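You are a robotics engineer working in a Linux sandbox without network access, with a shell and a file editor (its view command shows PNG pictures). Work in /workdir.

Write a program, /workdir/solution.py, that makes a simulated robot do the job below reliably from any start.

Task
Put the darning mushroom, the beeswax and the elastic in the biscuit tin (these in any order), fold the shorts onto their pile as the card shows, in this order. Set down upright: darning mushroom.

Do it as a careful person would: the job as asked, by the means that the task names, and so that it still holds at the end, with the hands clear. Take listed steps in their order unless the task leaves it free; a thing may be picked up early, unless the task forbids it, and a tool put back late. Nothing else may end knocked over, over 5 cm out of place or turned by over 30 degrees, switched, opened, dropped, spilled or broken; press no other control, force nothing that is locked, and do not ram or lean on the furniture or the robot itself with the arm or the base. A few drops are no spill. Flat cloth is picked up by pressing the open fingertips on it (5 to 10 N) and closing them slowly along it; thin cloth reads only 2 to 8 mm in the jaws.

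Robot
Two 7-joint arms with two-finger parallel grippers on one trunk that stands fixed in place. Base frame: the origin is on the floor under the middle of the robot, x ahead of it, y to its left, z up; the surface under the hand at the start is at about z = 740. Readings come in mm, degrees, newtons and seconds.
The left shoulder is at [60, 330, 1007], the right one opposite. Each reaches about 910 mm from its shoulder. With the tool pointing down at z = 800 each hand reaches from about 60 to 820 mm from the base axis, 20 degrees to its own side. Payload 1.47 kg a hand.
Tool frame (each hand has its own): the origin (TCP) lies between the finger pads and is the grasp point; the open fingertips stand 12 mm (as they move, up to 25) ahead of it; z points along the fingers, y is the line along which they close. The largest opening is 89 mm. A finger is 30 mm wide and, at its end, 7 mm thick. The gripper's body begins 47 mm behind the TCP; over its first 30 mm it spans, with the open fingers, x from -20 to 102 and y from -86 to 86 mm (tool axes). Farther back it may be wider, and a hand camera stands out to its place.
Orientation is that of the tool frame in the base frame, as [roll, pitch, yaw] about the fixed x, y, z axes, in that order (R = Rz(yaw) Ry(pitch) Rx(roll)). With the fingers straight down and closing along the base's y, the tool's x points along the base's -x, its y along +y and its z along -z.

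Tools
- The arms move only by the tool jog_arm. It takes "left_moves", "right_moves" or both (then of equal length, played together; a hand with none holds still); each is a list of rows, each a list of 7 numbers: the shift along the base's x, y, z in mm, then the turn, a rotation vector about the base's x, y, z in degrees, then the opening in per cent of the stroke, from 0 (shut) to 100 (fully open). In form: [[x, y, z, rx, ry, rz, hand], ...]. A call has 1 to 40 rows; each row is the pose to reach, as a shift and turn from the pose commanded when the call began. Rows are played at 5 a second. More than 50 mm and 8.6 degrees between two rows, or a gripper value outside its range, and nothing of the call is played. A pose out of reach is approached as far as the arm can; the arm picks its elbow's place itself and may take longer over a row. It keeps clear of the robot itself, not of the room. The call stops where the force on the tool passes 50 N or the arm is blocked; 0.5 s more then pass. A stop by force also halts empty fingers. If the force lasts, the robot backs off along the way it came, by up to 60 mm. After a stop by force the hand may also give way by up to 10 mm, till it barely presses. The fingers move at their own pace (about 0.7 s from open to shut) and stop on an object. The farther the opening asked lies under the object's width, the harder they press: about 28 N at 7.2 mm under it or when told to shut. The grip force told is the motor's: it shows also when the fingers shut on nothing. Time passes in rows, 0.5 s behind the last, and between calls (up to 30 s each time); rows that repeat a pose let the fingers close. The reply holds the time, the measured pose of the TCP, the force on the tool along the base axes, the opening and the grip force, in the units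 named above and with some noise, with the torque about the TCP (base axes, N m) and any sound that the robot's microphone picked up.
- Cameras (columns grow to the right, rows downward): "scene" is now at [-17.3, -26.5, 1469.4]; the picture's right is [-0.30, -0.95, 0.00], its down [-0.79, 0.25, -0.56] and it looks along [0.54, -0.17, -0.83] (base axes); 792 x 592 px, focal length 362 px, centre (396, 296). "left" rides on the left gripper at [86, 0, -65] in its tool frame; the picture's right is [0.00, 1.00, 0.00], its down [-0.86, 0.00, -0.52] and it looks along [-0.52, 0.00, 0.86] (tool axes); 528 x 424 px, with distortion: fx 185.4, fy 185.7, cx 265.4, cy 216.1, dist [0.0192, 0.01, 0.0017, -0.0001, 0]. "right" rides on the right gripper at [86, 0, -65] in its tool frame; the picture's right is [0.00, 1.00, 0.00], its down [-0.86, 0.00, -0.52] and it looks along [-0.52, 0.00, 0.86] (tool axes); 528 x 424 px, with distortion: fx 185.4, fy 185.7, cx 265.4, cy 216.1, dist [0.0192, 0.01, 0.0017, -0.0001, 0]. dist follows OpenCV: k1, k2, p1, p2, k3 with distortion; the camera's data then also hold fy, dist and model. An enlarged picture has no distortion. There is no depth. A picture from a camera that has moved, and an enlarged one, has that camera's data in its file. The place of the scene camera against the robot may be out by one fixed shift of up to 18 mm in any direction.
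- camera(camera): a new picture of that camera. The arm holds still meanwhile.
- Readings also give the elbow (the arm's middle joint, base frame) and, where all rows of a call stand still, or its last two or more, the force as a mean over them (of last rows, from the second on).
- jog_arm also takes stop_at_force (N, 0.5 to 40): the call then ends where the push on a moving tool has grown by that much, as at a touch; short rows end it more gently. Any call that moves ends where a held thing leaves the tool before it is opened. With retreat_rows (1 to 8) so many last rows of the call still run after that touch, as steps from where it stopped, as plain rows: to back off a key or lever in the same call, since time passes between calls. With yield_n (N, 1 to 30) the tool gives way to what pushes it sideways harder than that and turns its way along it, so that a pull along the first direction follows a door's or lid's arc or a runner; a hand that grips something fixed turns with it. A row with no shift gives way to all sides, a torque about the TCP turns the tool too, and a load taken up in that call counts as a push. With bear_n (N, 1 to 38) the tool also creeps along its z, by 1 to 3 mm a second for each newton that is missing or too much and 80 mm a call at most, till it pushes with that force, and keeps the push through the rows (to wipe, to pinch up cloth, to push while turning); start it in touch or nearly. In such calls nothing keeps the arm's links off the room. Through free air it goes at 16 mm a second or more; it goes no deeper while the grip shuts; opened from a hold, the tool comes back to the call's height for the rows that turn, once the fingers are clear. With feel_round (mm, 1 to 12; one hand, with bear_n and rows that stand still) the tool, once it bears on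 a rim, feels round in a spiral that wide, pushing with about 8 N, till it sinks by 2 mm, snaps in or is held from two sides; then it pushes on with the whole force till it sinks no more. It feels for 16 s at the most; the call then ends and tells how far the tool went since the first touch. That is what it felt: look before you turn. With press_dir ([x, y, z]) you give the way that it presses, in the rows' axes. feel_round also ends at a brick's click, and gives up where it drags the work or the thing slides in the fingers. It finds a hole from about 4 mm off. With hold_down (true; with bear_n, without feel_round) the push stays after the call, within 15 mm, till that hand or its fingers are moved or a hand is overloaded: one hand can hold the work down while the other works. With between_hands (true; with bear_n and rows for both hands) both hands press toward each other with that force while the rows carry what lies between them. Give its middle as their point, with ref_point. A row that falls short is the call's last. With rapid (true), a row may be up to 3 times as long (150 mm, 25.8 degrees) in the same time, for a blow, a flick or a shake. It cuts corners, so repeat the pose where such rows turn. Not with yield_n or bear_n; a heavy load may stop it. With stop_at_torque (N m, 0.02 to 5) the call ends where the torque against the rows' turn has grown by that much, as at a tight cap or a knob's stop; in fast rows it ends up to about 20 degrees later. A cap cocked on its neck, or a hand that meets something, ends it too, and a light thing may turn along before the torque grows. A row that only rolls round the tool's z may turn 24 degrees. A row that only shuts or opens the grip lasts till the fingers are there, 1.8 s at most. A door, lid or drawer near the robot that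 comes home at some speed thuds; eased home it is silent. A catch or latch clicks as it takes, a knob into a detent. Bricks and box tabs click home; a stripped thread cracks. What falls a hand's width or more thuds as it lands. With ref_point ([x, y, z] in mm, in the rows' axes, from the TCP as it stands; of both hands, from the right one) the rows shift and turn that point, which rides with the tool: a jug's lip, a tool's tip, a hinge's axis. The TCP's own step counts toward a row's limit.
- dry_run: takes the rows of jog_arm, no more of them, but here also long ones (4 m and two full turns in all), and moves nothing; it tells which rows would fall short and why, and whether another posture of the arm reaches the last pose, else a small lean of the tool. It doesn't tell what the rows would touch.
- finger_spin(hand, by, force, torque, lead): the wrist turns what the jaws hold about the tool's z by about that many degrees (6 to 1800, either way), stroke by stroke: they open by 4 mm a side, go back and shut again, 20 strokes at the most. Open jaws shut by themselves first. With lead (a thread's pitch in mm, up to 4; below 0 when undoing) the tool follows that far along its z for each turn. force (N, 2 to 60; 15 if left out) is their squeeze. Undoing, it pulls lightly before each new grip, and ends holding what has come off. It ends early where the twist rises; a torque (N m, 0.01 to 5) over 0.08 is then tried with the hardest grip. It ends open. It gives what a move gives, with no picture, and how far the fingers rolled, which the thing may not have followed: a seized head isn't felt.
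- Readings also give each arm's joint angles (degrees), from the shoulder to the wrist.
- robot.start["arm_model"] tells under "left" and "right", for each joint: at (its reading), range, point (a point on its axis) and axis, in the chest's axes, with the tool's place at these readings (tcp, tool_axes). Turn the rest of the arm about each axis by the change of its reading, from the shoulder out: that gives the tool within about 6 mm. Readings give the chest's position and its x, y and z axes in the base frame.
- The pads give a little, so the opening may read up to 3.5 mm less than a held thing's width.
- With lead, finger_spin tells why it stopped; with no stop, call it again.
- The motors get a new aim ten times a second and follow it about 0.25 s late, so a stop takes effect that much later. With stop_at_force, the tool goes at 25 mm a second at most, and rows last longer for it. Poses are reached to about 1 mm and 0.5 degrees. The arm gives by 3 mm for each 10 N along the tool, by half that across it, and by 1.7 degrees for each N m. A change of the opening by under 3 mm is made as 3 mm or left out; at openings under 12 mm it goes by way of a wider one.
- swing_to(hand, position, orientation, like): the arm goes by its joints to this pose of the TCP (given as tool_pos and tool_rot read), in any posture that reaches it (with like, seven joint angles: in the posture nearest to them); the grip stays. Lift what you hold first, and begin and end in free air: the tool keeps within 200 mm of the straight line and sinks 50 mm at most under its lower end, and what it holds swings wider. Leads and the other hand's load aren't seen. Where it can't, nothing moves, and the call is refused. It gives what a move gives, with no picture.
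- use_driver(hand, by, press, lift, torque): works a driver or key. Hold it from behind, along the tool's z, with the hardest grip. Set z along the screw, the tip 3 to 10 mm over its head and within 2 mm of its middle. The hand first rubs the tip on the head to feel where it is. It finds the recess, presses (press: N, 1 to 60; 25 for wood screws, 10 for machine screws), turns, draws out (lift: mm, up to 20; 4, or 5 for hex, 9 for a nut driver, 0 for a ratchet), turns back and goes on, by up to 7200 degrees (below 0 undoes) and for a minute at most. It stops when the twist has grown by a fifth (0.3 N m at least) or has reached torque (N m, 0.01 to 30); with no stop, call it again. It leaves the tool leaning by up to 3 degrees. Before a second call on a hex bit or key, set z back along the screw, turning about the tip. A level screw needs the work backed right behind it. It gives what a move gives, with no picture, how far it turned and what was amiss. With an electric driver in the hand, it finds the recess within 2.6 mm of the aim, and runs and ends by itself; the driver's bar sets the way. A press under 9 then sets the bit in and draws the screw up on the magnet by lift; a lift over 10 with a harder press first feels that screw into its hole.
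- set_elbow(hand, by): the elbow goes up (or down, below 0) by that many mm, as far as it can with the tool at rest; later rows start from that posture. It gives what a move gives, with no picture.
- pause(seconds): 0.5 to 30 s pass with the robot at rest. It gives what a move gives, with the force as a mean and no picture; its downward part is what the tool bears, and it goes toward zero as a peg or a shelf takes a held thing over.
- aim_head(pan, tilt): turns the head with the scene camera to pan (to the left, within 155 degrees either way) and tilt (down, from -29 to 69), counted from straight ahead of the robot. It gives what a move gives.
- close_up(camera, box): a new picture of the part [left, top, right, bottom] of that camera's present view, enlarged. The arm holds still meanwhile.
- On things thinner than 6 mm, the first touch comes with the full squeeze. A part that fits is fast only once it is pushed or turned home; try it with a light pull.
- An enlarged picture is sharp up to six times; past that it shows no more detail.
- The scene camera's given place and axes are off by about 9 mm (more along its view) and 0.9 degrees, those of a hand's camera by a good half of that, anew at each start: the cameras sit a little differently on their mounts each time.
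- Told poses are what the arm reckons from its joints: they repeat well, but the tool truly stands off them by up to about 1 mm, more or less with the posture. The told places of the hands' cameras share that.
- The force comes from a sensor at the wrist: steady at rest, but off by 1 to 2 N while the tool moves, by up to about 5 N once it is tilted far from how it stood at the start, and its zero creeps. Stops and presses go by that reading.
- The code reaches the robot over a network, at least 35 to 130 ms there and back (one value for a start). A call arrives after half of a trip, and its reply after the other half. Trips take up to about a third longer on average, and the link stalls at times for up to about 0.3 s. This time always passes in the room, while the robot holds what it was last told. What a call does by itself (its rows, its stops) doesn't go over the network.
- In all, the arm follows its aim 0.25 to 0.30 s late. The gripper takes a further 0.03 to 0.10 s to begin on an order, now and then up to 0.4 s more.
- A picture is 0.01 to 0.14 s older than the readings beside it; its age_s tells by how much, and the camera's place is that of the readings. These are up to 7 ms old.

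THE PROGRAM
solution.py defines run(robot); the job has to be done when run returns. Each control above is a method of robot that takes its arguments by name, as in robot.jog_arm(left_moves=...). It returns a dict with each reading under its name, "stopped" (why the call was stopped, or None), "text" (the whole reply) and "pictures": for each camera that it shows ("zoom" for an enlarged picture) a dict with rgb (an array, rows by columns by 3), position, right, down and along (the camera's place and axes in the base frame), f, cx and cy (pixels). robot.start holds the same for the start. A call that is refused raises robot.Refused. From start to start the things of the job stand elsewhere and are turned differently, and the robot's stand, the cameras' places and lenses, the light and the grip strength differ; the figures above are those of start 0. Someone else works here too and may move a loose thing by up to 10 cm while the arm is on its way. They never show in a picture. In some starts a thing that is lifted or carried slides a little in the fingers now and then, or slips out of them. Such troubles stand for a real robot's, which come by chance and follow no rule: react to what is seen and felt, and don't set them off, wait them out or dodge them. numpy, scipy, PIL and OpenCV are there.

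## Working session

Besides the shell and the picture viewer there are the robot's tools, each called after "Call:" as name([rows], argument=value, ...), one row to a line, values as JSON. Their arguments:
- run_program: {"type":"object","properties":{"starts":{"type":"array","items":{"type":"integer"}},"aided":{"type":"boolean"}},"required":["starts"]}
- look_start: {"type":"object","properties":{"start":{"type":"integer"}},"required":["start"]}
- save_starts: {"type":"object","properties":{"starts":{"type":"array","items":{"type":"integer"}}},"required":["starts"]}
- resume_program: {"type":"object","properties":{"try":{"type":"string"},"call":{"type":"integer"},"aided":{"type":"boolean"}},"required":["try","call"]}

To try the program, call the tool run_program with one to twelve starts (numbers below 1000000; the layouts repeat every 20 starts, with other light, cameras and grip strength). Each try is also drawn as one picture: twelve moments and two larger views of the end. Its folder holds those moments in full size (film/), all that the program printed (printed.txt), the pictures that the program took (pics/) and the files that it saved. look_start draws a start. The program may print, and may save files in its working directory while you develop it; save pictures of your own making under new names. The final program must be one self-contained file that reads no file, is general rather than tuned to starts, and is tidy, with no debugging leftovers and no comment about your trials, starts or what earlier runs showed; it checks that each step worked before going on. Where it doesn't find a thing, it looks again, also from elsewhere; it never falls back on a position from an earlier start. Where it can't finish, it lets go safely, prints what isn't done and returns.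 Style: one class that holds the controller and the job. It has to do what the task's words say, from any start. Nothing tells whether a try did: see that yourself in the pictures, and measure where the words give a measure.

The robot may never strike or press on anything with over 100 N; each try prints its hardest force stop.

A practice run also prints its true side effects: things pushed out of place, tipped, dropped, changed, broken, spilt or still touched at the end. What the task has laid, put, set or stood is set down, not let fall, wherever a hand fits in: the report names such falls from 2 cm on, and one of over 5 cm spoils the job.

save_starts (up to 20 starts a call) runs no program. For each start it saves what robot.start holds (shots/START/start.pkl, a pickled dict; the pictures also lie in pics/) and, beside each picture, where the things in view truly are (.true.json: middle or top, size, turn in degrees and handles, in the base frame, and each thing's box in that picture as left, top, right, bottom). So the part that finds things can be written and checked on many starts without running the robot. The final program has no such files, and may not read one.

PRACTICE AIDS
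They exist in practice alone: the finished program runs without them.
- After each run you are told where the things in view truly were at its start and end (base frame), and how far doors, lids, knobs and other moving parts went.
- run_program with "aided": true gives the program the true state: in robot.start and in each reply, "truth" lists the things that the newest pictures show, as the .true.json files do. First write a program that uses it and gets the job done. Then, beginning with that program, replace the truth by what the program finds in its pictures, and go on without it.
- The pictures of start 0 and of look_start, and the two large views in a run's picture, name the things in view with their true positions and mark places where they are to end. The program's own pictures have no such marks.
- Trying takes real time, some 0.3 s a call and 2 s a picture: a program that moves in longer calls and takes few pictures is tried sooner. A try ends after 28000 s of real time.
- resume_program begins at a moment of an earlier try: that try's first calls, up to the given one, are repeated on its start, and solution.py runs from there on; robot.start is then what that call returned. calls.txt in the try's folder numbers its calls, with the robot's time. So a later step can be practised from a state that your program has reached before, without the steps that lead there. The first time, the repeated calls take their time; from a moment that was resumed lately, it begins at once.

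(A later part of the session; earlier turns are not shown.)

Call:
run_program(starts=[9,29,49,10,30,50,0,20,16,36,6,26], aided=true)

```text
start 9: the program ran to its end; ended at 275 s after 151 calls; force stops 0; side effects: none; picture: runs/081_start9/film.png
truly, at the start (base frame, mm): darning mushroom middle [548.0, 212.0, 768.0], turned 148.0 degrees; biscuit tin top [695.0, 155.0, 744.0], turned -90.0 degrees; beeswax middle [496.0, 59.0, 750.0], turned -169.0 degrees; elastic middle [500.0, 123.0, 753.0], turned -38.0 degrees; red shorts middle [659.0, -230.0, 743.0], its own corners (two of the hem, then the upper outer ends) [[478.0, 10.0, 748.0], [478.0, -470.0, 748.0], [842.0, -378.0, 748.0], [841.0, -86.0, 752.0]], the middle of its top edge [842.0, -230.0, 742.0], 100% lying open; biscuit tin middle [695.0, 155.0, 757.0], turned -90.0 degrees
truly, at the end (base frame, mm): darning mushroom middle [663.0, 180.0, 772.0], turned -88.0 degrees; biscuit tin top [695.0, 155.0, 744.0], turned -90.0 degrees; beeswax middle [669.0, 123.0, 754.0], turned 180.0 degrees; elastic middle [729.0, 140.0, 756.0], turned 99.0 degrees; red shorts middle [673.0, -628.0, 784.0], its own corners (two of the hem, then the upper outer ends) [[722.0, -676.0, 772.0], [740.0, -746.0, 771.0], [788.0, -667.0, 777.0], [775.0, -644.0, 803.0]], the middle of its top edge [778.0, -523.0, 778.0], 29% lying open; folded red shorts middle [684.0, -640.0, 763.0], turned -86.0 degrees
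VARIANT {'gain': 0.45, 'inward': (5, 55)} P10.3 ext [-215. -217.] [-3. -2.] top 806.0 [[-70,-152,772],[-58,-223,771],[-3,-148,777],[-14,-124,803],[-1,-4,778]]
Done: the things are in the tin and the shorts lie folded on their pile.

start 29: the program ran to its end; ended at 300 s after 160 calls; force stops 0; side effects: none; picture: runs/081_start29/film.png
truly, at the start (base frame, mm): darning mushroom middle [548.0, 212.0, 768.0], turned 148.0 degrees; biscuit tin top [695.0, 155.0, 744.0], turned -90.0 degrees; beeswax middle [496.0, 59.0, 750.0], turned -169.0 degrees; elastic middle [500.0, 123.0, 753.0], turned -38.0 degrees; red shorts middle [659.0, -230.0, 743.0], its own corners (two of the hem, then the upper outer ends) [[478.0, 10.0, 748.0], [478.0, -470.0, 748.0], [842.0, -378.0, 748.0], [841.0, -86.0, 752.0]], the middle of its top edge [842.0, -230.0, 742.0], 100% lying open
truly, at the end (base frame, mm): darning mushroom middle [704.0, 132.0, 772.0], turned -178.0 degrees; biscuit tin top [695.0, 155.0, 744.0], turned -90.0 degrees; beeswax middle [728.0, 186.0, 754.0], turned -90.0 degrees; elastic middle [655.0, 166.0, 756.0], turned 99.0 degrees; red shorts middle [673.0, -624.0, 782.0], its own corners (two of the hem, then the upper outer ends) [[724.0, -684.0, 772.0], [746.0, -739.0, 770.0], [791.0, -659.0, 774.0], [778.0, -649.0, 804.0]], the middle of its top edge [781.0, -518.0, 784.0], 30% lying open; folded red shorts middle [684.0, -640.0, 763.0], turned -86.0 degrees; folded red shorts middle [671.0, -654.0, 747.0], turned -88.0 degrees
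24 miss beeswax; VARIANT {'gain': 0.4, 'inward': (0, 90)} P8.1 ext [-212. -217.] [ 0. -1.] top 804.0 [[-68,-161,772],[-50,-218,770],[0,-141,774],[-11,-130,804],[1,0,784]]
Done: the things are in the tin and the shorts lie folded on their pile.

start 49: the program ran to its end; ended at 284 s after 162 calls; force stops 0; side effects: none; picture: runs/081_start49/film.png
truly, at the start (base frame, mm): darning mushroom middle [548.0, 212.0, 768.0], turned 148.0 degrees; biscuit tin top [695.0, 155.0, 744.0], turned -90.0 degrees; beeswax middle [496.0, 59.0, 750.0], turned -169.0 degrees; elastic middle [500.0, 123.0, 753.0], turned -38.0 degrees; red shorts middle [659.0, -230.0, 743.0], its own corners (two of the hem, then the upper outer ends) [[478.0, 10.0, 748.0], [478.0, -470.0, 748.0], [842.0, -378.0, 748.0], [841.0, -86.0, 752.0]], the middle of its top edge [842.0, -230.0, 742.0], 100% lying open; biscuit tin middle [695.0, 155.0, 757.0], turned -90.0 degrees
truly, at the end (base frame, mm): darning mushroom middle [723.0, 126.0, 772.0], turned -88.0 degrees; biscuit tin top [695.0, 155.0, 744.0], turned -90.0 degrees; beeswax middle [728.0, 186.0, 754.0], turned -90.0 degrees; elastic middle [655.0, 165.0, 756.0], turned 99.0 degrees; red shorts middle [673.0, -623.0, 781.0], its own corners (two of the hem, then the upper outer ends) [[720.0, -716.0, 772.0], [747.0, -738.0, 775.0], [791.0, -660.0, 774.0], [778.0, -657.0, 797.0]], the middle of its top edge [780.0, -518.0, 782.0], 31% lying open; folded red shorts middle [684.0, -640.0, 763.0], turned -86.0 degrees
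VARIANT {'gain': 0.7, 'inward': (5, 55)} P10.8 ext [-218. -218.] [1. 4.] top 799.0 [[-76,-194,772],[-51,-219,775],[0,-144,774],[-13,-140,797],[0,-2,782]]
Done: the things are in the tin and the shorts lie folded on their pile.

start 10: the program ran to its end; ended at 277 s after 150 calls; force stops 0; side effects: none; picture: runs/081_start10/film.png
truly, at the start (base frame, mm): darning mushroom middle [455.0, 72.0, 768.0], turned 166.0 degrees; biscuit tin top [645.0, 55.0, 744.0], turned -90.0 degrees; beeswax middle [415.0, 178.0, 750.0], turned -81.0 degrees; elastic middle [482.0, -42.0, 753.0], turned -82.0 degrees; red shorts middle [609.0, -330.0, 743.0], its own corners (two of the hem, then the upper outer ends) [[428.0, -90.0, 748.0], [428.0, -570.0, 748.0], [792.0, -478.0, 748.0], [791.0, -186.0, 752.0]], the middle of its top edge [792.0, -330.0, 742.0], 100% lying open; biscuit tin middle [645.0, 55.0, 757.0], turned -90.0 degrees
truly, at the end (base frame, mm): darning mushroom middle [676.0, 32.0, 772.0], turned 131.0 degrees; biscuit tin top [645.0, 55.0, 744.0], turned -90.0 degrees; beeswax middle [675.0, 91.0, 754.0], turned -90.0 degrees; elastic middle [608.0, 68.0, 756.0], turned -120.0 degrees; red shorts middle [615.0, -711.0, 782.0], its own corners (two of the hem, then the upper outer ends) [[657.0, -772.0, 772.0], [678.0, -827.0, 771.0], [731.0, -748.0, 775.0], [722.0, -738.0, 802.0]], the middle of its top edge [723.0, -603.0, 780.0], 30% lying open; folded red shorts middle [624.0, -723.0, 763.0], turned -88.0 degrees; folded red shorts middle [610.0, -737.0, 747.0], turned -91.0 degrees
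VARIANT {'gain': 0.4, 'inward': (0, 90)} P7.9 ext [-210. -218.] [-3. -3.] top 803.0 [[-78,-167,772],[-60,-223,771],[-2,-147,775],[-11,-137,802],[-2,-2,780]]
Done: the things are in the tin and the shorts lie folded on their pile.

start 30: the program ran to its end; ended at 274 s after 152 calls; force stops 0; side effects: none; picture: runs/081_start30/film.png
truly, at the start (base frame, mm): darning mushroom middle [455.0, 72.0, 768.0], turned 166.0 degrees; biscuit tin top [645.0, 55.0, 744.0], turned -90.0 degrees; beeswax middle [415.0, 178.0, 750.0], turned -81.0 degrees; elastic middle [482.0, -42.0, 753.0], turned -82.0 degrees; red shorts middle [609.0, -330.0, 743.0], its own corners (two of the hem, then the upper outer ends) [[428.0, -90.0, 748.0], [428.0, -570.0, 748.0], [792.0, -478.0, 748.0], [791.0, -186.0, 752.0]], the middle of its top edge [792.0, -330.0, 742.0], 100% lying open; biscuit tin middle [645.0, 55.0, 757.0], turned -90.0 degrees
truly, at the end (base frame, mm): darning mushroom middle [623.0, 78.0, 772.0], turned 130.0 degrees; biscuit tin top [645.0, 55.0, 744.0], turned -90.0 degrees; beeswax middle [615.0, 19.0, 754.0], turned -90.0 degrees; elastic middle [686.0, 42.0, 756.0], turned -119.0 degrees; red shorts middle [615.0, -705.0, 782.0], its own corners (two of the hem, then the upper outer ends) [[666.0, -796.0, 772.0], [684.0, -821.0, 770.0], [730.0, -746.0, 774.0], [722.0, -739.0, 795.0]], the middle of its top edge [722.0, -602.0, 780.0], 29% lying open; folded red shorts middle [624.0, -723.0, 763.0], turned -88.0 degrees; folded red shorts middle [610.0, -737.0, 747.0], turned -91.0 degrees
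VARIANT {'gain': 0.45, 'inward': (5, 55)} P7.5 ext [-214. -217.] [-3.  0.] top 802.0 [[-66,-190,772],[-49,-216,770],[0,-143,774],[-8,-136,795],[-2,0,780]]
Done: the things are in the tin and the shorts lie folded on their pile.

start 50: the program ran to its end; ended at 294 s after 162 calls; force stops 0; side effects: none; picture: runs/081_start50/film.png
truly, at the start (base frame, mm): darning mushroom middle [455.0, 72.0, 768.0], turned 166.0 degrees; biscuit tin top [645.0, 55.0, 744.0], turned -90.0 degrees; beeswax middle [415.0, 178.0, 750.0], turned -81.0 degrees; elastic middle [482.0, -42.0, 753.0], turned -82.0 degrees; red shorts middle [609.0, -330.0, 743.0], its own corners (two of the hem, then the upper outer ends) [[428.0, -90.0, 748.0], [428.0, -570.0, 748.0], [792.0, -478.0, 748.0], [791.0, -185.0, 752.0]], the middle of its top edge [792.0, -330.0, 742.0], 100% lying open; biscuit tin middle [645.0, 55.0, 757.0], turned -90.0 degrees; card middle [953.0, -467.0, 873.0], turned -91.0 degrees
truly, at the end (base frame, mm): darning mushroom middle [675.0, 32.0, 772.0], turned 130.0 degrees; biscuit tin top [645.0, 55.0, 744.0], turned -90.0 degrees; beeswax middle [675.0, 90.0, 754.0], turned -90.0 degrees; elastic middle [606.0, 67.0, 756.0], turned -120.0 degrees; red shorts middle [610.0, -706.0, 780.0], its own corners (two of the hem, then the upper outer ends) [[640.0, -802.0, 772.0], [675.0, -825.0, 776.0], [720.0, -752.0, 775.0], [720.0, -748.0, 790.0]], the middle of its top edge [726.0, -610.0, 779.0], 32% lying open; folded red shorts middle [624.0, -723.0, 763.0], turned -88.0 degrees; folded red shorts middle [610.0, -737.0, 747.0], turned -91.0 degrees
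26 miss beeswax; VARIANT {'gain': 0.7, 'inward': (5, 55)} P10.7 ext [-219. -217.] [1. 8.] top 797.0 [[-93,-193,772],[-59,-217,776],[-11,-147,775],[-11,-143,790],[0,-5,779]]
Done: the things are in the tin and the shorts lie folded on their pile.

start 0: the program ran to its end; ended at 268 s after 151 calls; force stops 0; side effects: none; picture: runs/081_start0/film.png
truly, at the start (base frame, mm): darning mushroom middle [369.0, 120.0, 768.0], turned 37.0 degrees; biscuit tin top [595.0, 55.0, 744.0], turned -90.0 degrees; beeswax middle [430.0, -31.0, 750.0], turned 159.0 degrees; elastic middle [362.0, 13.0, 753.0], turned 163.0 degrees; red shorts middle [559.0, -330.0, 743.0], its own corners (two of the hem, then the upper outer ends) [[378.0, -90.0, 748.0], [378.0, -570.0, 748.0], [742.0, -478.0, 748.0], [741.0, -186.0, 752.0]], the middle of its top edge [742.0, -330.0, 742.0], 100% lying open; card middle [868.0, -289.0, 873.0], turned -90.0 degrees; biscuit tin middle [595.0, 55.0, 757.0], turned -90.0 degrees
truly, at the end (base frame, mm): darning mushroom middle [578.0, 80.0, 772.0], turned 1.0 degrees; biscuit tin top [595.0, 55.0, 744.0], turned -90.0 degrees; beeswax middle [562.0, 23.0, 754.0], turned -90.0 degrees; elastic middle [636.0, 42.0, 756.0], turned 140.0 degrees; red shorts middle [595.0, -708.0, 782.0], its own corners (two of the hem, then the upper outer ends) [[594.0, -816.0, 772.0], [640.0, -838.0, 774.0], [690.0, -773.0, 775.0], [690.0, -773.0, 788.0]], the middle of its top edge [727.0, -640.0, 783.0], 30% lying open; folded red shorts middle [607.0, -729.0, 763.0], turned -99.0 degrees; folded red shorts middle [593.0, -729.0, 747.0], turned -101.0 degrees
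VARIANT {'gain': 0.7, 'inward': (5, 55)} P12.3 ext [-222. -217.] [-1.  7.] top 798.0 [[-105,-203,772],[-56,-218,774],[-16,-146,775],[-16,-146,788],[0,-9,783]]
Done: the things are in the tin and the shorts lie folded on their pile.

start 20: the program ran to its end; ended at 269 s after 151 calls; force stops 0; side effects: none; picture: runs/081_start20/film.png
truly, at the start (base frame, mm): darning mushroom middle [369.0, 120.0, 768.0], turned 37.0 degrees; biscuit tin top [595.0, 55.0, 744.0], turned -90.0 degrees; beeswax middle [430.0, -31.0, 750.0], turned 159.0 degrees; elastic middle [362.0, 13.0, 753.0], turned 163.0 degrees; red shorts middle [559.0, -330.0, 743.0], its own corners (two of the hem, then the upper outer ends) [[378.0, -90.0, 748.0], [378.0, -570.0, 748.0], [742.0, -478.0, 748.0], [741.0, -186.0, 752.0]], the middle of its top edge [742.0, -330.0, 742.0], 100% lying open; biscuit tin middle [595.0, 55.0, 757.0], turned -90.0 degrees
truly, at the end (base frame, mm): darning mushroom middle [574.0, 79.0, 772.0], turned 1.0 degrees; biscuit tin top [595.0, 55.0, 744.0], turned -90.0 degrees; beeswax middle [564.0, 21.0, 754.0], turned -91.0 degrees; elastic middle [635.0, 41.0, 756.0], turned 138.0 degrees; red shorts middle [600.0, -709.0, 783.0], its own corners (two of the hem, then the upper outer ends) [[623.0, -783.0, 772.0], [650.0, -836.0, 771.0], [696.0, -775.0, 774.0], [693.0, -776.0, 788.0]], the middle of its top edge [728.0, -641.0, 784.0], 29% lying open; folded red shorts middle [607.0, -729.0, 763.0], turned -99.0 degrees; folded red shorts middle [593.0, -729.0, 747.0], turned -101.0 degrees
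VARIANT {'gain': 0.45, 'inward': (5, 55)} P9.2 ext [-213. -218.] [2. 1.] top 804.0 [[-83,-166,772],[-48,-214,771],[-12,-147,774],[-15,-149,788],[0,-10,784]]
Done: the things are in the tin and the shorts lie folded on their pile.

start 16: the program ran to its end; ended at 268 s after 152 calls; force stops 0; side effects: none; picture: runs/081_start16/film.png
truly, at the start (base frame, mm): darning mushroom middle [483.0, 184.0, 768.0], turned 49.0 degrees; biscuit tin top [645.0, 155.0, 744.0], turned -90.0 degrees; beeswax middle [524.0, 303.0, 750.0], turned -92.0 degrees; elastic middle [397.0, 1.0, 753.0], turned -173.0 degrees; red shorts middle [609.0, -230.0, 743.0], its own corners (two of the hem, then the upper outer ends) [[428.0, 10.0, 748.0], [428.0, -470.0, 748.0], [792.0, -378.0, 748.0], [791.0, -86.0, 752.0]], the middle of its top edge [792.0, -230.0, 742.0], 100% lying open; biscuit tin middle [645.0, 155.0, 757.0], turned -90.0 degrees
truly, at the end (base frame, mm): darning mushroom middle [671.0, 128.0, 772.0], turned 178.0 degrees; biscuit tin top [645.0, 155.0, 744.0], turned -90.0 degrees; beeswax middle [680.0, 184.0, 754.0], turned -89.0 degrees; elastic middle [603.0, 166.0, 756.0], turned 2.0 degrees; red shorts middle [625.0, -615.0, 782.0], its own corners (two of the hem, then the upper outer ends) [[672.0, -686.0, 772.0], [719.0, -713.0, 772.0], [746.0, -625.0, 773.0], [737.0, -624.0, 799.0]], the middle of its top edge [708.0, -491.0, 783.0], 30% lying open; folded red shorts middle [640.0, -630.0, 763.0], turned -72.0 degrees; folded red shorts middle [624.0, -636.0, 747.0], turned -74.0 degrees
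VARIANT {'gain': 0.45, 'inward': (5, 55)} P8.0 ext [-218. -220.] [3. 3.] top 803.0 [[-93,-178,772],[-58,-219,772],[-4,-145,773],[-12,-141,799],[3,-6,783]]
Done: the things are in the tin and the shorts lie folded on their pile.

start 36: the program ran to its end; ended at 289 s after 163 calls; force stops 0; side effects: none; picture: runs/081_start36/film.png
truly, at the start (base frame, mm): darning mushroom middle [483.0, 184.0, 768.0], turned 49.0 degrees; biscuit tin top [645.0, 155.0, 744.0], turned -90.0 degrees; beeswax middle [524.0, 303.0, 750.0], turned -92.0 degrees; elastic middle [397.0, 1.0, 753.0], turned -173.0 degrees; red shorts middle [609.0, -230.0, 743.0], its own corners (two of the hem, then the upper outer ends) [[428.0, 10.0, 748.0], [428.0, -470.0, 748.0], [792.0, -378.0, 748.0], [791.0, -86.0, 752.0]], the middle of its top edge [792.0, -230.0, 742.0], 100% lying open; biscuit tin middle [645.0, 155.0, 757.0], turned -90.0 degrees
truly, at the end (base frame, mm): darning mushroom middle [670.0, 131.0, 772.0], turned 179.0 degrees; biscuit tin top [645.0, 155.0, 744.0], turned -90.0 degrees; beeswax middle [682.0, 188.0, 754.0], turned -89.0 degrees; elastic middle [604.0, 165.0, 756.0], turned 7.0 degrees; red shorts middle [624.0, -616.0, 781.0], its own corners (two of the hem, then the upper outer ends) [[698.0, -707.0, 772.0], [717.0, -714.0, 776.0], [749.0, -625.0, 774.0], [737.0, -624.0, 795.0]], the middle of its top edge [706.0, -488.0, 782.0], 31% lying open; folded red shorts middle [640.0, -630.0, 763.0], turned -72.0 degrees; folded red shorts middle [624.0, -636.0, 747.0], turned -74.0 degrees
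26 miss beeswax; VARIANT {'gain': 0.7, 'inward': (5, 55)} P10.8 ext [-220. -219.] [1. 1.] top 796.0 [[-77,-206,772],[-62,-219,776],[-2,-145,774],[-13,-140,795],[2,-2,782]]
Done: the things are in the tin and the shorts lie folded on their pile.

start 6: the program ran to its end; ended at 273 s after 151 calls; force stops 0; side effects: none; picture: runs/081_start6/film.png
truly, at the start (base frame, mm): darning mushroom middle [517.0, 391.0, 768.0], turned -48.0 degrees; biscuit tin top [645.0, 255.0, 744.0], turned -90.0 degrees; beeswax middle [467.0, 311.0, 750.0], turned 94.0 degrees; elastic middle [464.0, 183.0, 753.0], turned -50.0 degrees; red shorts middle [609.0, -130.0, 743.0], its own corners (two of the hem, then the upper outer ends) [[428.0, 110.0, 748.0], [428.0, -370.0, 748.0], [792.0, -278.0, 748.0], [791.0, 15.0, 752.0]], the middle of its top edge [792.0, -130.0, 742.0], 100% lying open; biscuit tin middle [645.0, 255.0, 757.0], turned -90.0 degrees
truly, at the end (base frame, mm): darning mushroom middle [619.0, 282.0, 772.0], turned 53.0 degrees; biscuit tin top [645.0, 255.0, 744.0], turned -90.0 degrees; beeswax middle [613.0, 225.0, 754.0], turned 90.0 degrees; elastic middle [683.0, 243.0, 756.0], turned 81.0 degrees; red shorts middle [664.0, -527.0, 783.0], its own corners (two of the hem, then the upper outer ends) [[665.0, -607.0, 772.0], [672.0, -663.0, 770.0], [745.0, -618.0, 774.0], [736.0, -606.0, 801.0]], the middle of its top edge [805.0, -492.0, 784.0], 29% lying open; folded red shorts middle [662.0, -549.0, 763.0], turned -114.0 degrees; folded red shorts middle [655.0, -536.0, 747.0], turned -117.0 degrees
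VARIANT {'gain': 0.45, 'inward': (5, 55)} P7.6 ext [-213. -217.] [ 2. -1.] top 805.0 [[-79,-167,772],[-50,-215,770],[-2,-145,774],[-15,-137,801],[2,-5,784]]
Done: the things are in the tin and the shorts lie folded on their pile.

start 26: the program ran to its end; ended at 278 s after 151 calls; force stops 0; side effects: none; picture: runs/081_start26/film.png
truly, at the start (base frame, mm): darning mushroom middle [517.0, 390.0, 768.0], turned -48.0 degrees; biscuit tin top [645.0, 255.0, 744.0], turned -90.0 degrees; beeswax middle [467.0, 310.0, 750.0], turned 94.0 degrees; elastic middle [464.0, 183.0, 753.0], turned -50.0 degrees; red shorts middle [609.0, -130.0, 743.0], its own corners (two of the hem, then the upper outer ends) [[428.0, 110.0, 748.0], [428.0, -370.0, 748.0], [792.0, -278.0, 748.0], [791.0, 14.0, 752.0]], the middle of its top edge [792.0, -130.0, 742.0], 100% lying open; biscuit tin middle [645.0, 255.0, 757.0], turned -90.0 degrees
truly, at the end (base frame, mm): darning mushroom middle [618.0, 281.0, 772.0], turned 54.0 degrees; biscuit tin top [645.0, 255.0, 744.0], turned -90.0 degrees; beeswax middle [613.0, 225.0, 754.0], turned 90.0 degrees; elastic middle [681.0, 241.0, 756.0], turned 81.0 degrees; red shorts middle [661.0, -526.0, 781.0], its own corners (two of the hem, then the upper outer ends) [[652.0, -640.0, 772.0], [666.0, -655.0, 784.0], [749.0, -613.0, 774.0], [741.0, -602.0, 803.0]], the middle of its top edge [807.0, -488.0, 784.0], 31% lying open; folded red shorts middle [662.0, -549.0, 763.0], turned -114.0 degrees; folded red shorts middle [655.0, -536.0, 747.0], turned -117.0 degrees
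VARIANT {'gain': 0.7, 'inward': (5, 55)} P8.2 ext [-215. -218.] [3. 4.] top 803.0 [[-78,-202,772],[-59,-211,784],[0,-139,774],[-11,-132,803],[3,-1,784]]
Done: the things are in the tin and the shorts lie folded on their pile.
```

```bash
cd /workdir && ls . src dev && cat src/55_pile.py
```

```text
.:
__pycache__
dev
pics
runs
shots
solution.py
src
start0
view

dev:
devjob.py
f1.py
final_073.py
hang.py
hs.py
judge.py
lay.py
lean.py
lib.py
mk.sh
mk2.sh
mm.py
mont.py
off.py
old_50.py
old_55.py
old_55s.py
ortho.py
ov.py
pick.py
piles.py
r_all.py
r_f1.py
r_f2.py
r_l1.py
r_l2.py
r_look.py
r_p2.py
r_p3.py
r_pat.py
r_sv.py
r_v.py
r_w.py
r_x.py
r_y.py
r_z.py
sk.py
slots
src_v1
src_v2
src_v3
sz.py
t1.py
t2.py
t3.py
t_c.py
t_cal.py
t_el.py
t_tin.py
t_tin2.py
tab.py
v12.sh
vf.py

src:
00_head.py
10_motion.py
20_vision.py
25_calib.py
30_survey.py
35_things.py
40_stow.py
50_fold.py
55_pile.py
60_run.py

    # ------------------------------------------------------------------ hems in behind, onto the pile

    def pile_frame(self, outline):
        """The frame of folded shorts, at the waistband's corner on the long fold, and their outline in it."""
        corners = cv2.boxPoints(cv2.minAreaRect(outline))
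        notch = min(corners, key=lambda corner: cv2.pointPolygonTest(outline, corner.tolist(), True))
        yaw = self.bearing(notch - corners.mean(axis=0)) + 45
        sides = [self.bearing(side) for side in corners - np.roll(corners, 1, axis=0)]
        frame = np.array([*corners.mean(axis=0), max(sides, key=lambda side: np.cos(np.radians(side - yaw)))])
        for _ in range(3):
            u, v = self.to_frame(frame, outline).T
            fold = (v > v.max() - 25) & (u > u.min() + 30) & (u < u.max() - 30)
            frame[2] += np.degrees(np.arctan(np.polyfit(u[fold], v[fold], 1)[0]))
        shape = self.to_frame(frame, outline)
        frame[:2] = self.to_base(frame, (shape.min(axis=0) + shape.max(axis=0) + self.FOLDED) / 2)
        return frame, self.to_frame(frame, outline)

    def find_pile(self, shorts):
        """The pile's frame and shape. The halved shorts, with their middle at shorts, are passed over."""
        for index, xy in enumerate(np.array(self.SEARCH_RIGHT, float)):
            view = self.look_from_above("right", xy, 360, 400) if index else self.look("scene", xy, 450)
            for outline in self.cloth_outlines(view, self.PILE_TOP):
                middle = self.centroid(outline)
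                if 30000 < cv2.contourArea(outline) < 70000 and np.linalg.norm(middle - shorts) > 220:
                    return self.pile_frame(self.cloth_from_above(middle, self.PILE_TOP, 220, 330, 90)[1])
        raise self.Failed("the pile is not to be seen")

    def halved_middle(self, frame, shape):
        return self.to_base(frame, self.centroid(shape[shape[:, 1] < 0]))

    def measure_halved(self, frame, shape):
        """The frame of the halved shorts at the place where they are to be taken, and their outline."""
        length, middle = self.length(shape), self.halved_middle(frame, shape)
        view, outline = self.cloth_from_above(middle, self.TABLE + 12, 270, 400, 110)
        frame = self.fit_outline(view, shape, frame + [*(self.centroid(outline) - middle), 0], 25, 6)
        u, v = self.to_frame(frame, outline).T
        if abs(np.ptp(u) - length) > 45 or abs(np.ptp(v) - np.ptp(shape[:, 1]) / 2) > 45:
            raise self.Failed("the legs do not lie on each other")
        seam = np.median(v[(abs(u - 0.68 * length) < 0.2 * length) & (v > v.max() - 65)])
        waist = np.median(u[(u > u.max() - 25) & (abs(v + 65) < 35)])
        hem = np.median(u[(u < u.min() + 25) & (abs(v + 130) < 70)])
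        place = np.array([waist, seam]) - (waist - hem) * np.array(self.SECOND_FOLD["pinch"])
        return np.array([*self.to_base(frame, place), frame[2]]), outline

    def take_middle(self, frame, shape, turn):
        """Pinch all layers of the halved shorts on the line of the second fold, with the hand turned so."""
        for wider in (0, 4, 8):
            place, outline = self.measure_halved(frame, shape)
            pinch = self.tip_pose(place[:2], self.TABLE + 8, place[2] + turn)
            self.swing("right", self.at_height(pinch, self.TABLE + 150))
            if (self.lies_as_seen("right", outline)
                    and self.pinch({"right": pinch}, self.SECOND_FOLD["gather"] + wider, force=8, least=5.5)):
                return pinch
        raise self.Failed("the halved shorts could not be taken")

    def fold_onto_pile(self, frame, shape, pile):
        """Lift the halved shorts by the line of the second fold and lay them on the pile, hems underneath.

        The laying starts beyond the pile and to the right, so that the hanging legs are drawn out flat.
        """
        hang, (end_u, end_v, last) = self.SECOND_FOLD["hang"], self.SECOND_FOLD["end"]
        turn = self.wrist_yaw("right", self.to_base(pile, [0, -100]), pile[2] - 90) - pile[2]

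        def held(u, aside, height, lean):
            """The hand's pose over the pile, leaning toward the waistband that much or as its reach demands."""
            xy = self.to_base(pile, [u, end_v - aside])
            for forward in range(int(lean), 66, 2):
                pose = self.tip_pose(xy, self.PILE_TOP + height, pile[2] + turn, forward * self.heading(pile[2]))
                if self.reach_left("right", pose) >= 12:
                    break
            return pose

        for over in range(60, -1, -5):
            lean = np.hypot(*held(over, 50, hang + 40, 0)[4:])
            if lean < 61:
                break
        aside, span = 32 + self.SECOND_FOLD["gain"] * lean, min(over - end_u, hang + 20)
        arc = [held(over - span * np.sin(np.radians(angle)), np.interp(angle, self.SECOND_FOLD["inward"], [aside, 0]),
                    max(hang * np.cos(np.radians(angle)), last), np.interp(angle, [0, 60], [0, 42]))
               for angle in range(0, 91, 10)]
        pinch = self.take_middle(frame, shape, turn)
        self.move_cloth({"right": [self.at_height(pinch, self.PILE_TOP + hang + 60)]}, step=20)
        self.move_cloth({"right": [held(over, aside, hang + 40, 0)]}, step=25)
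        self.state = self.robot.pause(seconds=2)
        self.move_cloth({"right": arc + [held(end_u, 0, last, 42)]}, step=15)
        self.set_fingers({"right": 25}, rows=3)
        back = self.pose("right") - np.append(45 * self.tool_axes("right")[:, 2], np.zeros(3))
        self.go("right", back, self.at_height(back, back[2] + 60), step=20)
        self.rise("right", self.PILE_TOP + 130)

    def pat_down(self, pile):
        """Press the folded shorts lightly, at spots (u, v, the hand's turn) round their edges and in the middle."""
        self.grip["right"] = 45
        for index, (u, v, turn) in enumerate(self.PATS):
            xy = self.to_base(pile, [u, v])
            pose = self.tip_pose(xy, self.PILE_TOP + 50, self.wrist_yaw("right", xy, pile[2] + turn))
            pose = self.tip_pose(xy, self.PILE_TOP + 50, pose[3], self.lean_to_reach("right", pose))
            if index == 0:
                self.swing("right", self.at_height(pose, pose[2] + 60))
            self.go("right", pose)
            self.touch_down("right", pose[2] - 55, force=6)
            self.rise("right", pose[2])

    def check_pile(self, pile, pile_shape):
        """See that the folded shorts keep within the pile's edges."""
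        middle = self.to_base(pile, -self.FOLDED / 2)
        shape = self.to_frame(pile, self.cloth_from_above(middle, self.PILE_TOP + 15, 220, 370, 90)[1])
        beyond = max(*(shape.max(axis=0) - pile_shape.max(axis=0)), *(pile_shape.min(axis=0) - shape.min(axis=0)))
        if beyond > 15:
            raise self.Failed(f"they stick out over the pile by {beyond:.0f} mm")
```

```bash
cd /workdir && cat dev/judge.py && cat dev/lay.py && cat dev/mk2.sh && cat dev/r_z.py && diff -r src dev/src_v3
```

```text
exec(open('/workdir/dev/tab.py').read().split("if __name__")[0])
ims=[]
for r in sys.argv[1].split(','):
  for d in sorted(glob.glob(f'/workdir/runs/{r}_*')):
    n=int(d.split('start')[1]); tp=truepile(n); c=j.to_base(tp,[-105,-111]); name=os.path.basename(d)
    def get(i,z):
        v=pic(name,i); v['camera']='right'; j.balance(v,c,200); return v,j.cloth_near(v,c,z)
    v,o=get(-1,783)
    for i in range(-2,-9,-1):
        v0,o0=get(i,768)
        if o0 is not None and 30000<cv2.contourArea(o0)<52000 and np.linalg.norm(j.centroid(o0)-c)<50: break
    f,ps=j.pile_frame(o0); sh=j.to_frame(f,o)
    print(n,'out near,right',S(ps.min(0)-sh.min(0)),'far,left',S(sh.max(0)-ps.max(0)),'size',S(np.ptp(sh,axis=0)),'pile',S(np.ptp(ps,axis=0)))
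    top=j.top_view(v,783); red=j.redness(top)>.5; top=top*(0.8/np.median(top[red][:,0])); top=np.where(red[...,None],top[...,:1]**2*1.5*np.array([1,.62,.62],'f4'),top*.6)
    im=show(j,top,c,(160,160),182/160,[],[o0[::4]]); cv2.putText(im,name,(5,20),0,.6,(255,0,0),2); ims.append(im)
grid(ims,4)
exec(open('/workdir/dev/tab.py').read().split("if __name__")[0])
E={412:[[545,-762,772],[558,-772,781],[613,-697,773],[605,-697,787],[617,-553,780]],
413:[[594,-632,772],[617,-643,776],[692,-596,773],[685,-593,796],[753,-472,784]],
414:[[569,-736,772],[598,-738,776],[652,-670,773],[644,-669,793],[662,-531,784]],
415:[[621,-581,772],[659,-604,775],[678,-515,774],[665,-509,801],[619,-384,782]],
416:[[666,-670,772],[724,-717,774],[750,-625,774],[739,-619,798],[703,-487,781]],
417:[[572,-712,772],[587,-709,778],[595,-615,773],[592,-623,785],[530,-493,784]],
418:[[624,-748,772],[653,-772,778],[691,-688,774],[683,-678,795],[665,-545,779]],
419:[[688,-610,772],[703,-607,776],[722,-518,774],[713,-521,796],[670,-392,785]],
420:[[629,-799,772],[647,-841,772],[705,-775,774],[698,-758,802],[725,-629,778]],
421:[[643,-625,772],[664,-631,780],[709,-556,774],[696,-552,798],[701,-414,783]],
422:[[726,-746,772],[754,-763,772],[820,-765,774],[811,-764,799],[858,-637,788]],
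423:[[559,-693,772],[578,-701,776],[615,-633,775],[611,-633,789],[638,-497,782]]}
for n in range(20):
    pile=truepile(n); hang=165; end_v=-91
    turn=j.wrist_yaw('right',j.to_base(pile,[0,-100]),pile[2]-90)-pile[2]
    def held(u,aside,height,lean):
        xy=j.to_base(pile,[u,end_v-aside])
        for forward in range(int(lean),50,2):
            pose=j.tip_pose(xy,768+height,pile[2]+turn,forward*j.heading(pile[2]))
            if j.reach_left('right',pose)>=15: break
        return pose
    for over in range(60,-1,-5):
        lean=np.hypot(*held(over,45,hang+45,0)[4:])
        if lean<42: break
    aside=20+over*(0.2+lean/150)
    e=[k for k in E if k%20==n]
    print(n,PILES[n],'az-yaw',round(j.azimuth('right',j.to_base(pile,[60,-130]))-pile[2]),'over',over,'lean',round(lean),'aside',round(aside),'lean@60:',[round(np.hypot(*held(60,a,hang+45,0)[4:])) for a in (30,45,60,75,90)],[S([[*j.to_frame(pile,p[:2]),p[2]] for p in E[k]]) for k in e])
#!/bin/bash
cd /workdir; rm -rf dev/slots; mkdir -m 777 dev/slots; cat src/[0-9]*.py dev/devjob.py - > solution.py; python3 -m py_compile solution.py
def fold_onto_pile(j,frame,shape,pile):
    c=j.to_base(pile,[-106,-115]); key=min(PILES,key=lambda n:np.linalg.norm(c-PILES[n][:2])+2*abs(pile[2]-PILES[n][2]))
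    variant(j,VARIANTS,str(key)); Job.fold_onto_pile(j,frame,shape,pile); j.ops=j.ops[-4:-3]
DevJob.fold_onto_pile=fold_onto_pile
diff -r src/55_pile.py dev/src_v3/55_pile.py
68c68
<             for forward in range(int(lean), 66, 2):
---
>             for forward in range(int(lean), 50, 2):
70c70
<                 if self.reach_left("right", pose) >= 12:
---
>                 if self.reach_left("right", pose) >= 15:
75,76c75,76
<             lean = np.hypot(*held(over, 50, hang + 40, 0)[4:])
<             if lean < 61:
---
>             lean = np.hypot(*held(over, 45, hang + 45, 0)[4:])
>             if lean < 42:
78,79c78,79
<         aside, span = 32 + self.SECOND_FOLD["gain"] * lean, min(over - end_u, hang + 20)
<         arc = [held(over - span * np.sin(np.radians(angle)), np.interp(angle, self.SECOND_FOLD["inward"], [aside, 0]),
---
>         aside, span = 20 + over * (0.2 + lean / 150), min(over - end_u, hang + 20)
>         arc = [held(over - span * np.sin(np.radians(angle)), aside * (1 - angle / 90),
84c84
<         self.move_cloth({"right": [held(over, aside, hang + 40, 0)]}, step=25)
---
>         self.move_cloth({"right": [held(over, aside, hang + 45, 0)]}, step=25)
```

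```bash
cd /workdir && cat src/00_head.py && cat src/60_run.py && cat dev/piles.py && cat dev/tab.py
```

```text
"""Put the mending things in the biscuit tin, then fold the shorts onto their pile."""
import cv2
import numpy as np
from scipy.ndimage import map_coordinates
from scipy.optimize import least_squares, minimize
from scipy.spatial.transform import Rotation


class Job:
    """Controller and job. Lengths are mm and angles degrees, in the base frame.

    A hand's pose is [x, y, z, yaw, lean_x, lean_y]: the tool points down, is turned by yaw,
    and its fingertips lean toward (lean_x, lean_y) by that vector's length.
    A frame on the table is [x, y, yaw]; on the shorts its origin is the middle of the hem
    line, u runs to the waistband and v to their left.
    """

    class Failed(Exception):
        """A step that could not be done."""

    SIDE = {"left": 1, "right": -1}
    SHOULDER = {"left": np.array([60.0, 330.0, 1007.0]), "right": np.array([60.0, -330.0, 1007.0])}
    REST = {"left": (310, 470, 1010, 60, 0, 0), "right": (310, -600, 1010, -75, 0, 0)}
    SEARCH_LEFT = ((480, 150), (480, 420), (680, 250), (420, -120))
    SEARCH_RIGHT = ((600, -600), (600, -620), (480, -750), (740, -550))
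    DOWN = np.diag([-1.0, 1.0, -1.0])
    STROKE = 88.8
    TIP = 23.0                      # nearly shut fingertips ahead of the TCP
    TABLE = 740.0
    PILE_TOP = 768.0
    FOLDED = np.array([210.0, 222.0])
    TIN = np.array([160.0, 140.0])
    TIN_HEIGHT = 35.0
    TIN_FLOOR = 744.0
    HOVER = 840.0                   # the TCP with the fingertips clear of all that stands on the table
    # half: the base as a rounded box (half sides, radius); width: in the jaws;
    # tips: the fingertips' height over the base; home: the place in the tin's frame
    THINGS = {"beeswax": {"half": (18, 12, 2), "width": 28, "tips": 5, "home": (33, 34)},
              "elastic": {"half": (0, 0, 22), "width": 44, "tips": 6, "home": (-42, 12)},
              "darning mushroom": {"half": (0, 0, 27.5), "width": 18, "tips": 29, "home": (25, -26)}}
    # The first fold; the left hand takes the hem's corner and the right one the waist's.
    # inset: the pinch from the cloth's edge; rise: the arc's extra height on the way up;
    # slack: what the arc lacks in width and height on the way down; hinge: its centre, right of the seam;
    # end: the fingertips' last height; clear: their lift after letting go; lean: at 0, 90, 130 and 180 degrees
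    FIRST_FOLD = {"left": {"inset": 3, "rise": 8, "slack": (34, 38), "hinge": -5, "end": 12, "clear": 10,
                           "lean": (0, -35, -35, -24)},
                  "right": {"inset": 1, "rise": -3, "slack": (20, 17), "hinge": 0, "end": 14, "clear": 0,
                            "lean": (0, 0, 12, 20)}}
    # The second fold. pinch: its place from the waistband and from the long fold, in lengths of the shorts;
    # gather: the opening before it; hang: the cloth below the fingertips; end: their last place on the pile
    SECOND_FOLD = {"pinch": (0.56, 0.275), "gather": 80, "hang": 165, "end": (-184, -91, 22)}
    PATS = ((-183, -175, 0), (-188, -105, 0), (-175, -40, 0), (-125, -30, 90), (-55, -30, 90), (-30, -120, 90),
            (-80, -155, 90), (-130, -175, 90), (-130, -95, 90), (-170, -55, 90), (-190, -110, 90), (-172, -178, 90))
    MAP_ORIGIN = np.array([150.0, -1100.0])     # top views: one pixel a mm, columns along x
    MAP_SIZE = (900, 1750)

    def __init__(self, robot):
        self.robot = robot
        self.state = robot.start
        self.grip = {hand: 100.0 for hand in self.SIDE}
        self.lens = dict(robot.start["pictures"])
        self.mount = {}
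        for hand in self.SIDE:
            picture, axes = self.lens[hand], self.tool_axes(hand)
            self.mount[hand] = (axes.T @ (picture["position"] - self.tcp(hand)),
                                axes.T @ self.picture_axes(picture))
        self.camera_error = {camera: np.zeros(6) for camera in self.lens}
        self.places = {}
        self.in_view = []
        self.undone = {}


    # ------------------------------------------------------------------ the job

    def let_go(self):
        """Set down what the hands hold, open them and take them out of the way."""
        holding = [hand for hand in self.SIDE if self.grip[hand] == 0]
        for hand in holding:
            if self.opening(hand) > 0.8:
                self.touch_down(hand, self.TABLE)
            self.set_fingers({hand: self.opening(hand) + 20}, rows=3)
        for hand in self.SIDE:
            self.rest(hand)

    def attempt(self, task, step, *arguments):
        """Give the step's result. Where it fails in any way, let go and take down that the task isn't done."""
        try:
            return step(*arguments)
        except Exception as trouble:
            self.undone[task] = trouble
            self.clear_hands()
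            return None

    def clear_hands(self):
        try:
            self.let_go()
        except (self.Failed, self.robot.Refused) as trouble:
            self.undone["clearing the hands"] = trouble

    def find_tin(self):
        """Bring the cameras into agreement and find the tin. Gives the shorts' outline."""
        shorts = self.calibrate()
        self.note(self.look("scene", self.centroid(shorts) + [-30, 400], 380))
        self.locate("tin")
        return shorts

    def fold_shorts(self):
        frame, shape = self.fold_leg_on_leg()
        self.rest("right")
        pile, pile_shape = self.find_pile(self.halved_middle(frame, shape))
        self.fold_onto_pile(frame, shape, pile)
        self.pat_down(pile)
        self.check_pile(pile, pile_shape)

    def run(self):
        shorts = self.attempt("filling the tin", self.find_tin)
        if shorts is not None:
            for name in 2 * list(self.THINGS):
                self.undone.pop(f"putting the {name} in the tin", None)
                self.attempt(f"putting the {name} in the tin", self.stow, name, shorts)
        self.attempt("folding the shorts onto their pile", self.fold_shorts)
        self.clear_hands()
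        for task, trouble in self.undone.items():
            print(f"Not done: {task} ({trouble}).")
        if not self.undone:
            print("Done: the things are in the tin and the shorts lie folded on their pile.")


def run(robot):
    Job(robot).run()
PILES={0:(607,-729,-9),1:(602,-535,5),2:(727,-715,-14),3:(521,-597,-8),4:(577,-605,1),5:(685,-580,-7),6:(662,-549,-24),7:(655,-581,3),8:(473,-659,5),9:(684,-640,4),10:(624,-723,2),11:(650,-589,11),12:(508,-667,-2),13:(606,-533,-24),14:(548,-638,-2),15:(567,-531,22),16:(640,-630,18),17:(491,-645,29),18:(581,-676,10),19:(614,-535,25)}
exec(open('/workdir/dev/off.py').read())
import os,re
j=job()
PILES={0:(607,-729,-9),1:(602,-535,5),2:(727,-715,-14),3:(521,-597,-8),4:(577,-605,1),5:(685,-580,-7),6:(662,-549,-24),7:(655,-581,3),8:(473,-659,5),9:(684,-640,4),10:(624,-723,2),11:(650,-589,11),12:(508,-667,-2),13:(606,-533,-24),14:(548,-638,-2),15:(567,-531,22),16:(640,-630,18),17:(491,-645,29),18:(581,-676,10),19:(614,-535,25)}
def truepile(n):
    p=np.array(PILES[n%20],float); return np.array([*j.to_base(p,[106,115]),p[2]])
def pts(t,fr): return np.array([[*j.to_frame(fr,p[:2]),p[2]] for p in t['own_corners']+[t['neck']]])
def S(a): return str(np.round(a).astype(int).tolist()).replace(' ','')
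def shorts(k): return [t for t in k['truth'] if t['name']=='red shorts'][0]
if __name__=='__main__':
 for r in sys.argv[1].split(','):
  if r=='-': r=os.path.basename(sorted(glob.glob('/workdir/runs/*'))[-1])[:3]
  for d in sorted(glob.glob(f'/workdir/runs/{r}_*')):
    if not os.path.exists(d+'/f3.pkl'): continue
    n=int(d.split('start')[1]); k3=pickle.load(open(d+'/f3.pkl','rb')); pile=k3['pile']; tp=truepile(n)
    lines=open(d+'/log.txt').read().split('\n')
    idx=[i for i,l in enumerate(lines) if ' cloth ' in l]
    L=[eval(lines[i].split(' ',2)[2]) for i in idx]; H=[np.array(eval(re.search(r' r (\[.*?\])',lines[i-1]).group(1))) for i in idx]
    k=pickle.load(open(d+'/f1.pkl','rb')); c=k['corner']
    a=pts(L[-3],np.array([*H[-3][:2],c[2]])); a[:,2]-=H[-3][2]-23
    print(n,'pile err',S([*j.to_frame(tp,pile[:2]),pile[2]-tp[2]]),'f1neck',S(pts(shorts(k),c)[4,:2]),'lift',S(a),'end',S(pts(shorts(k3),tp)[[0,1,4],:2]))
```

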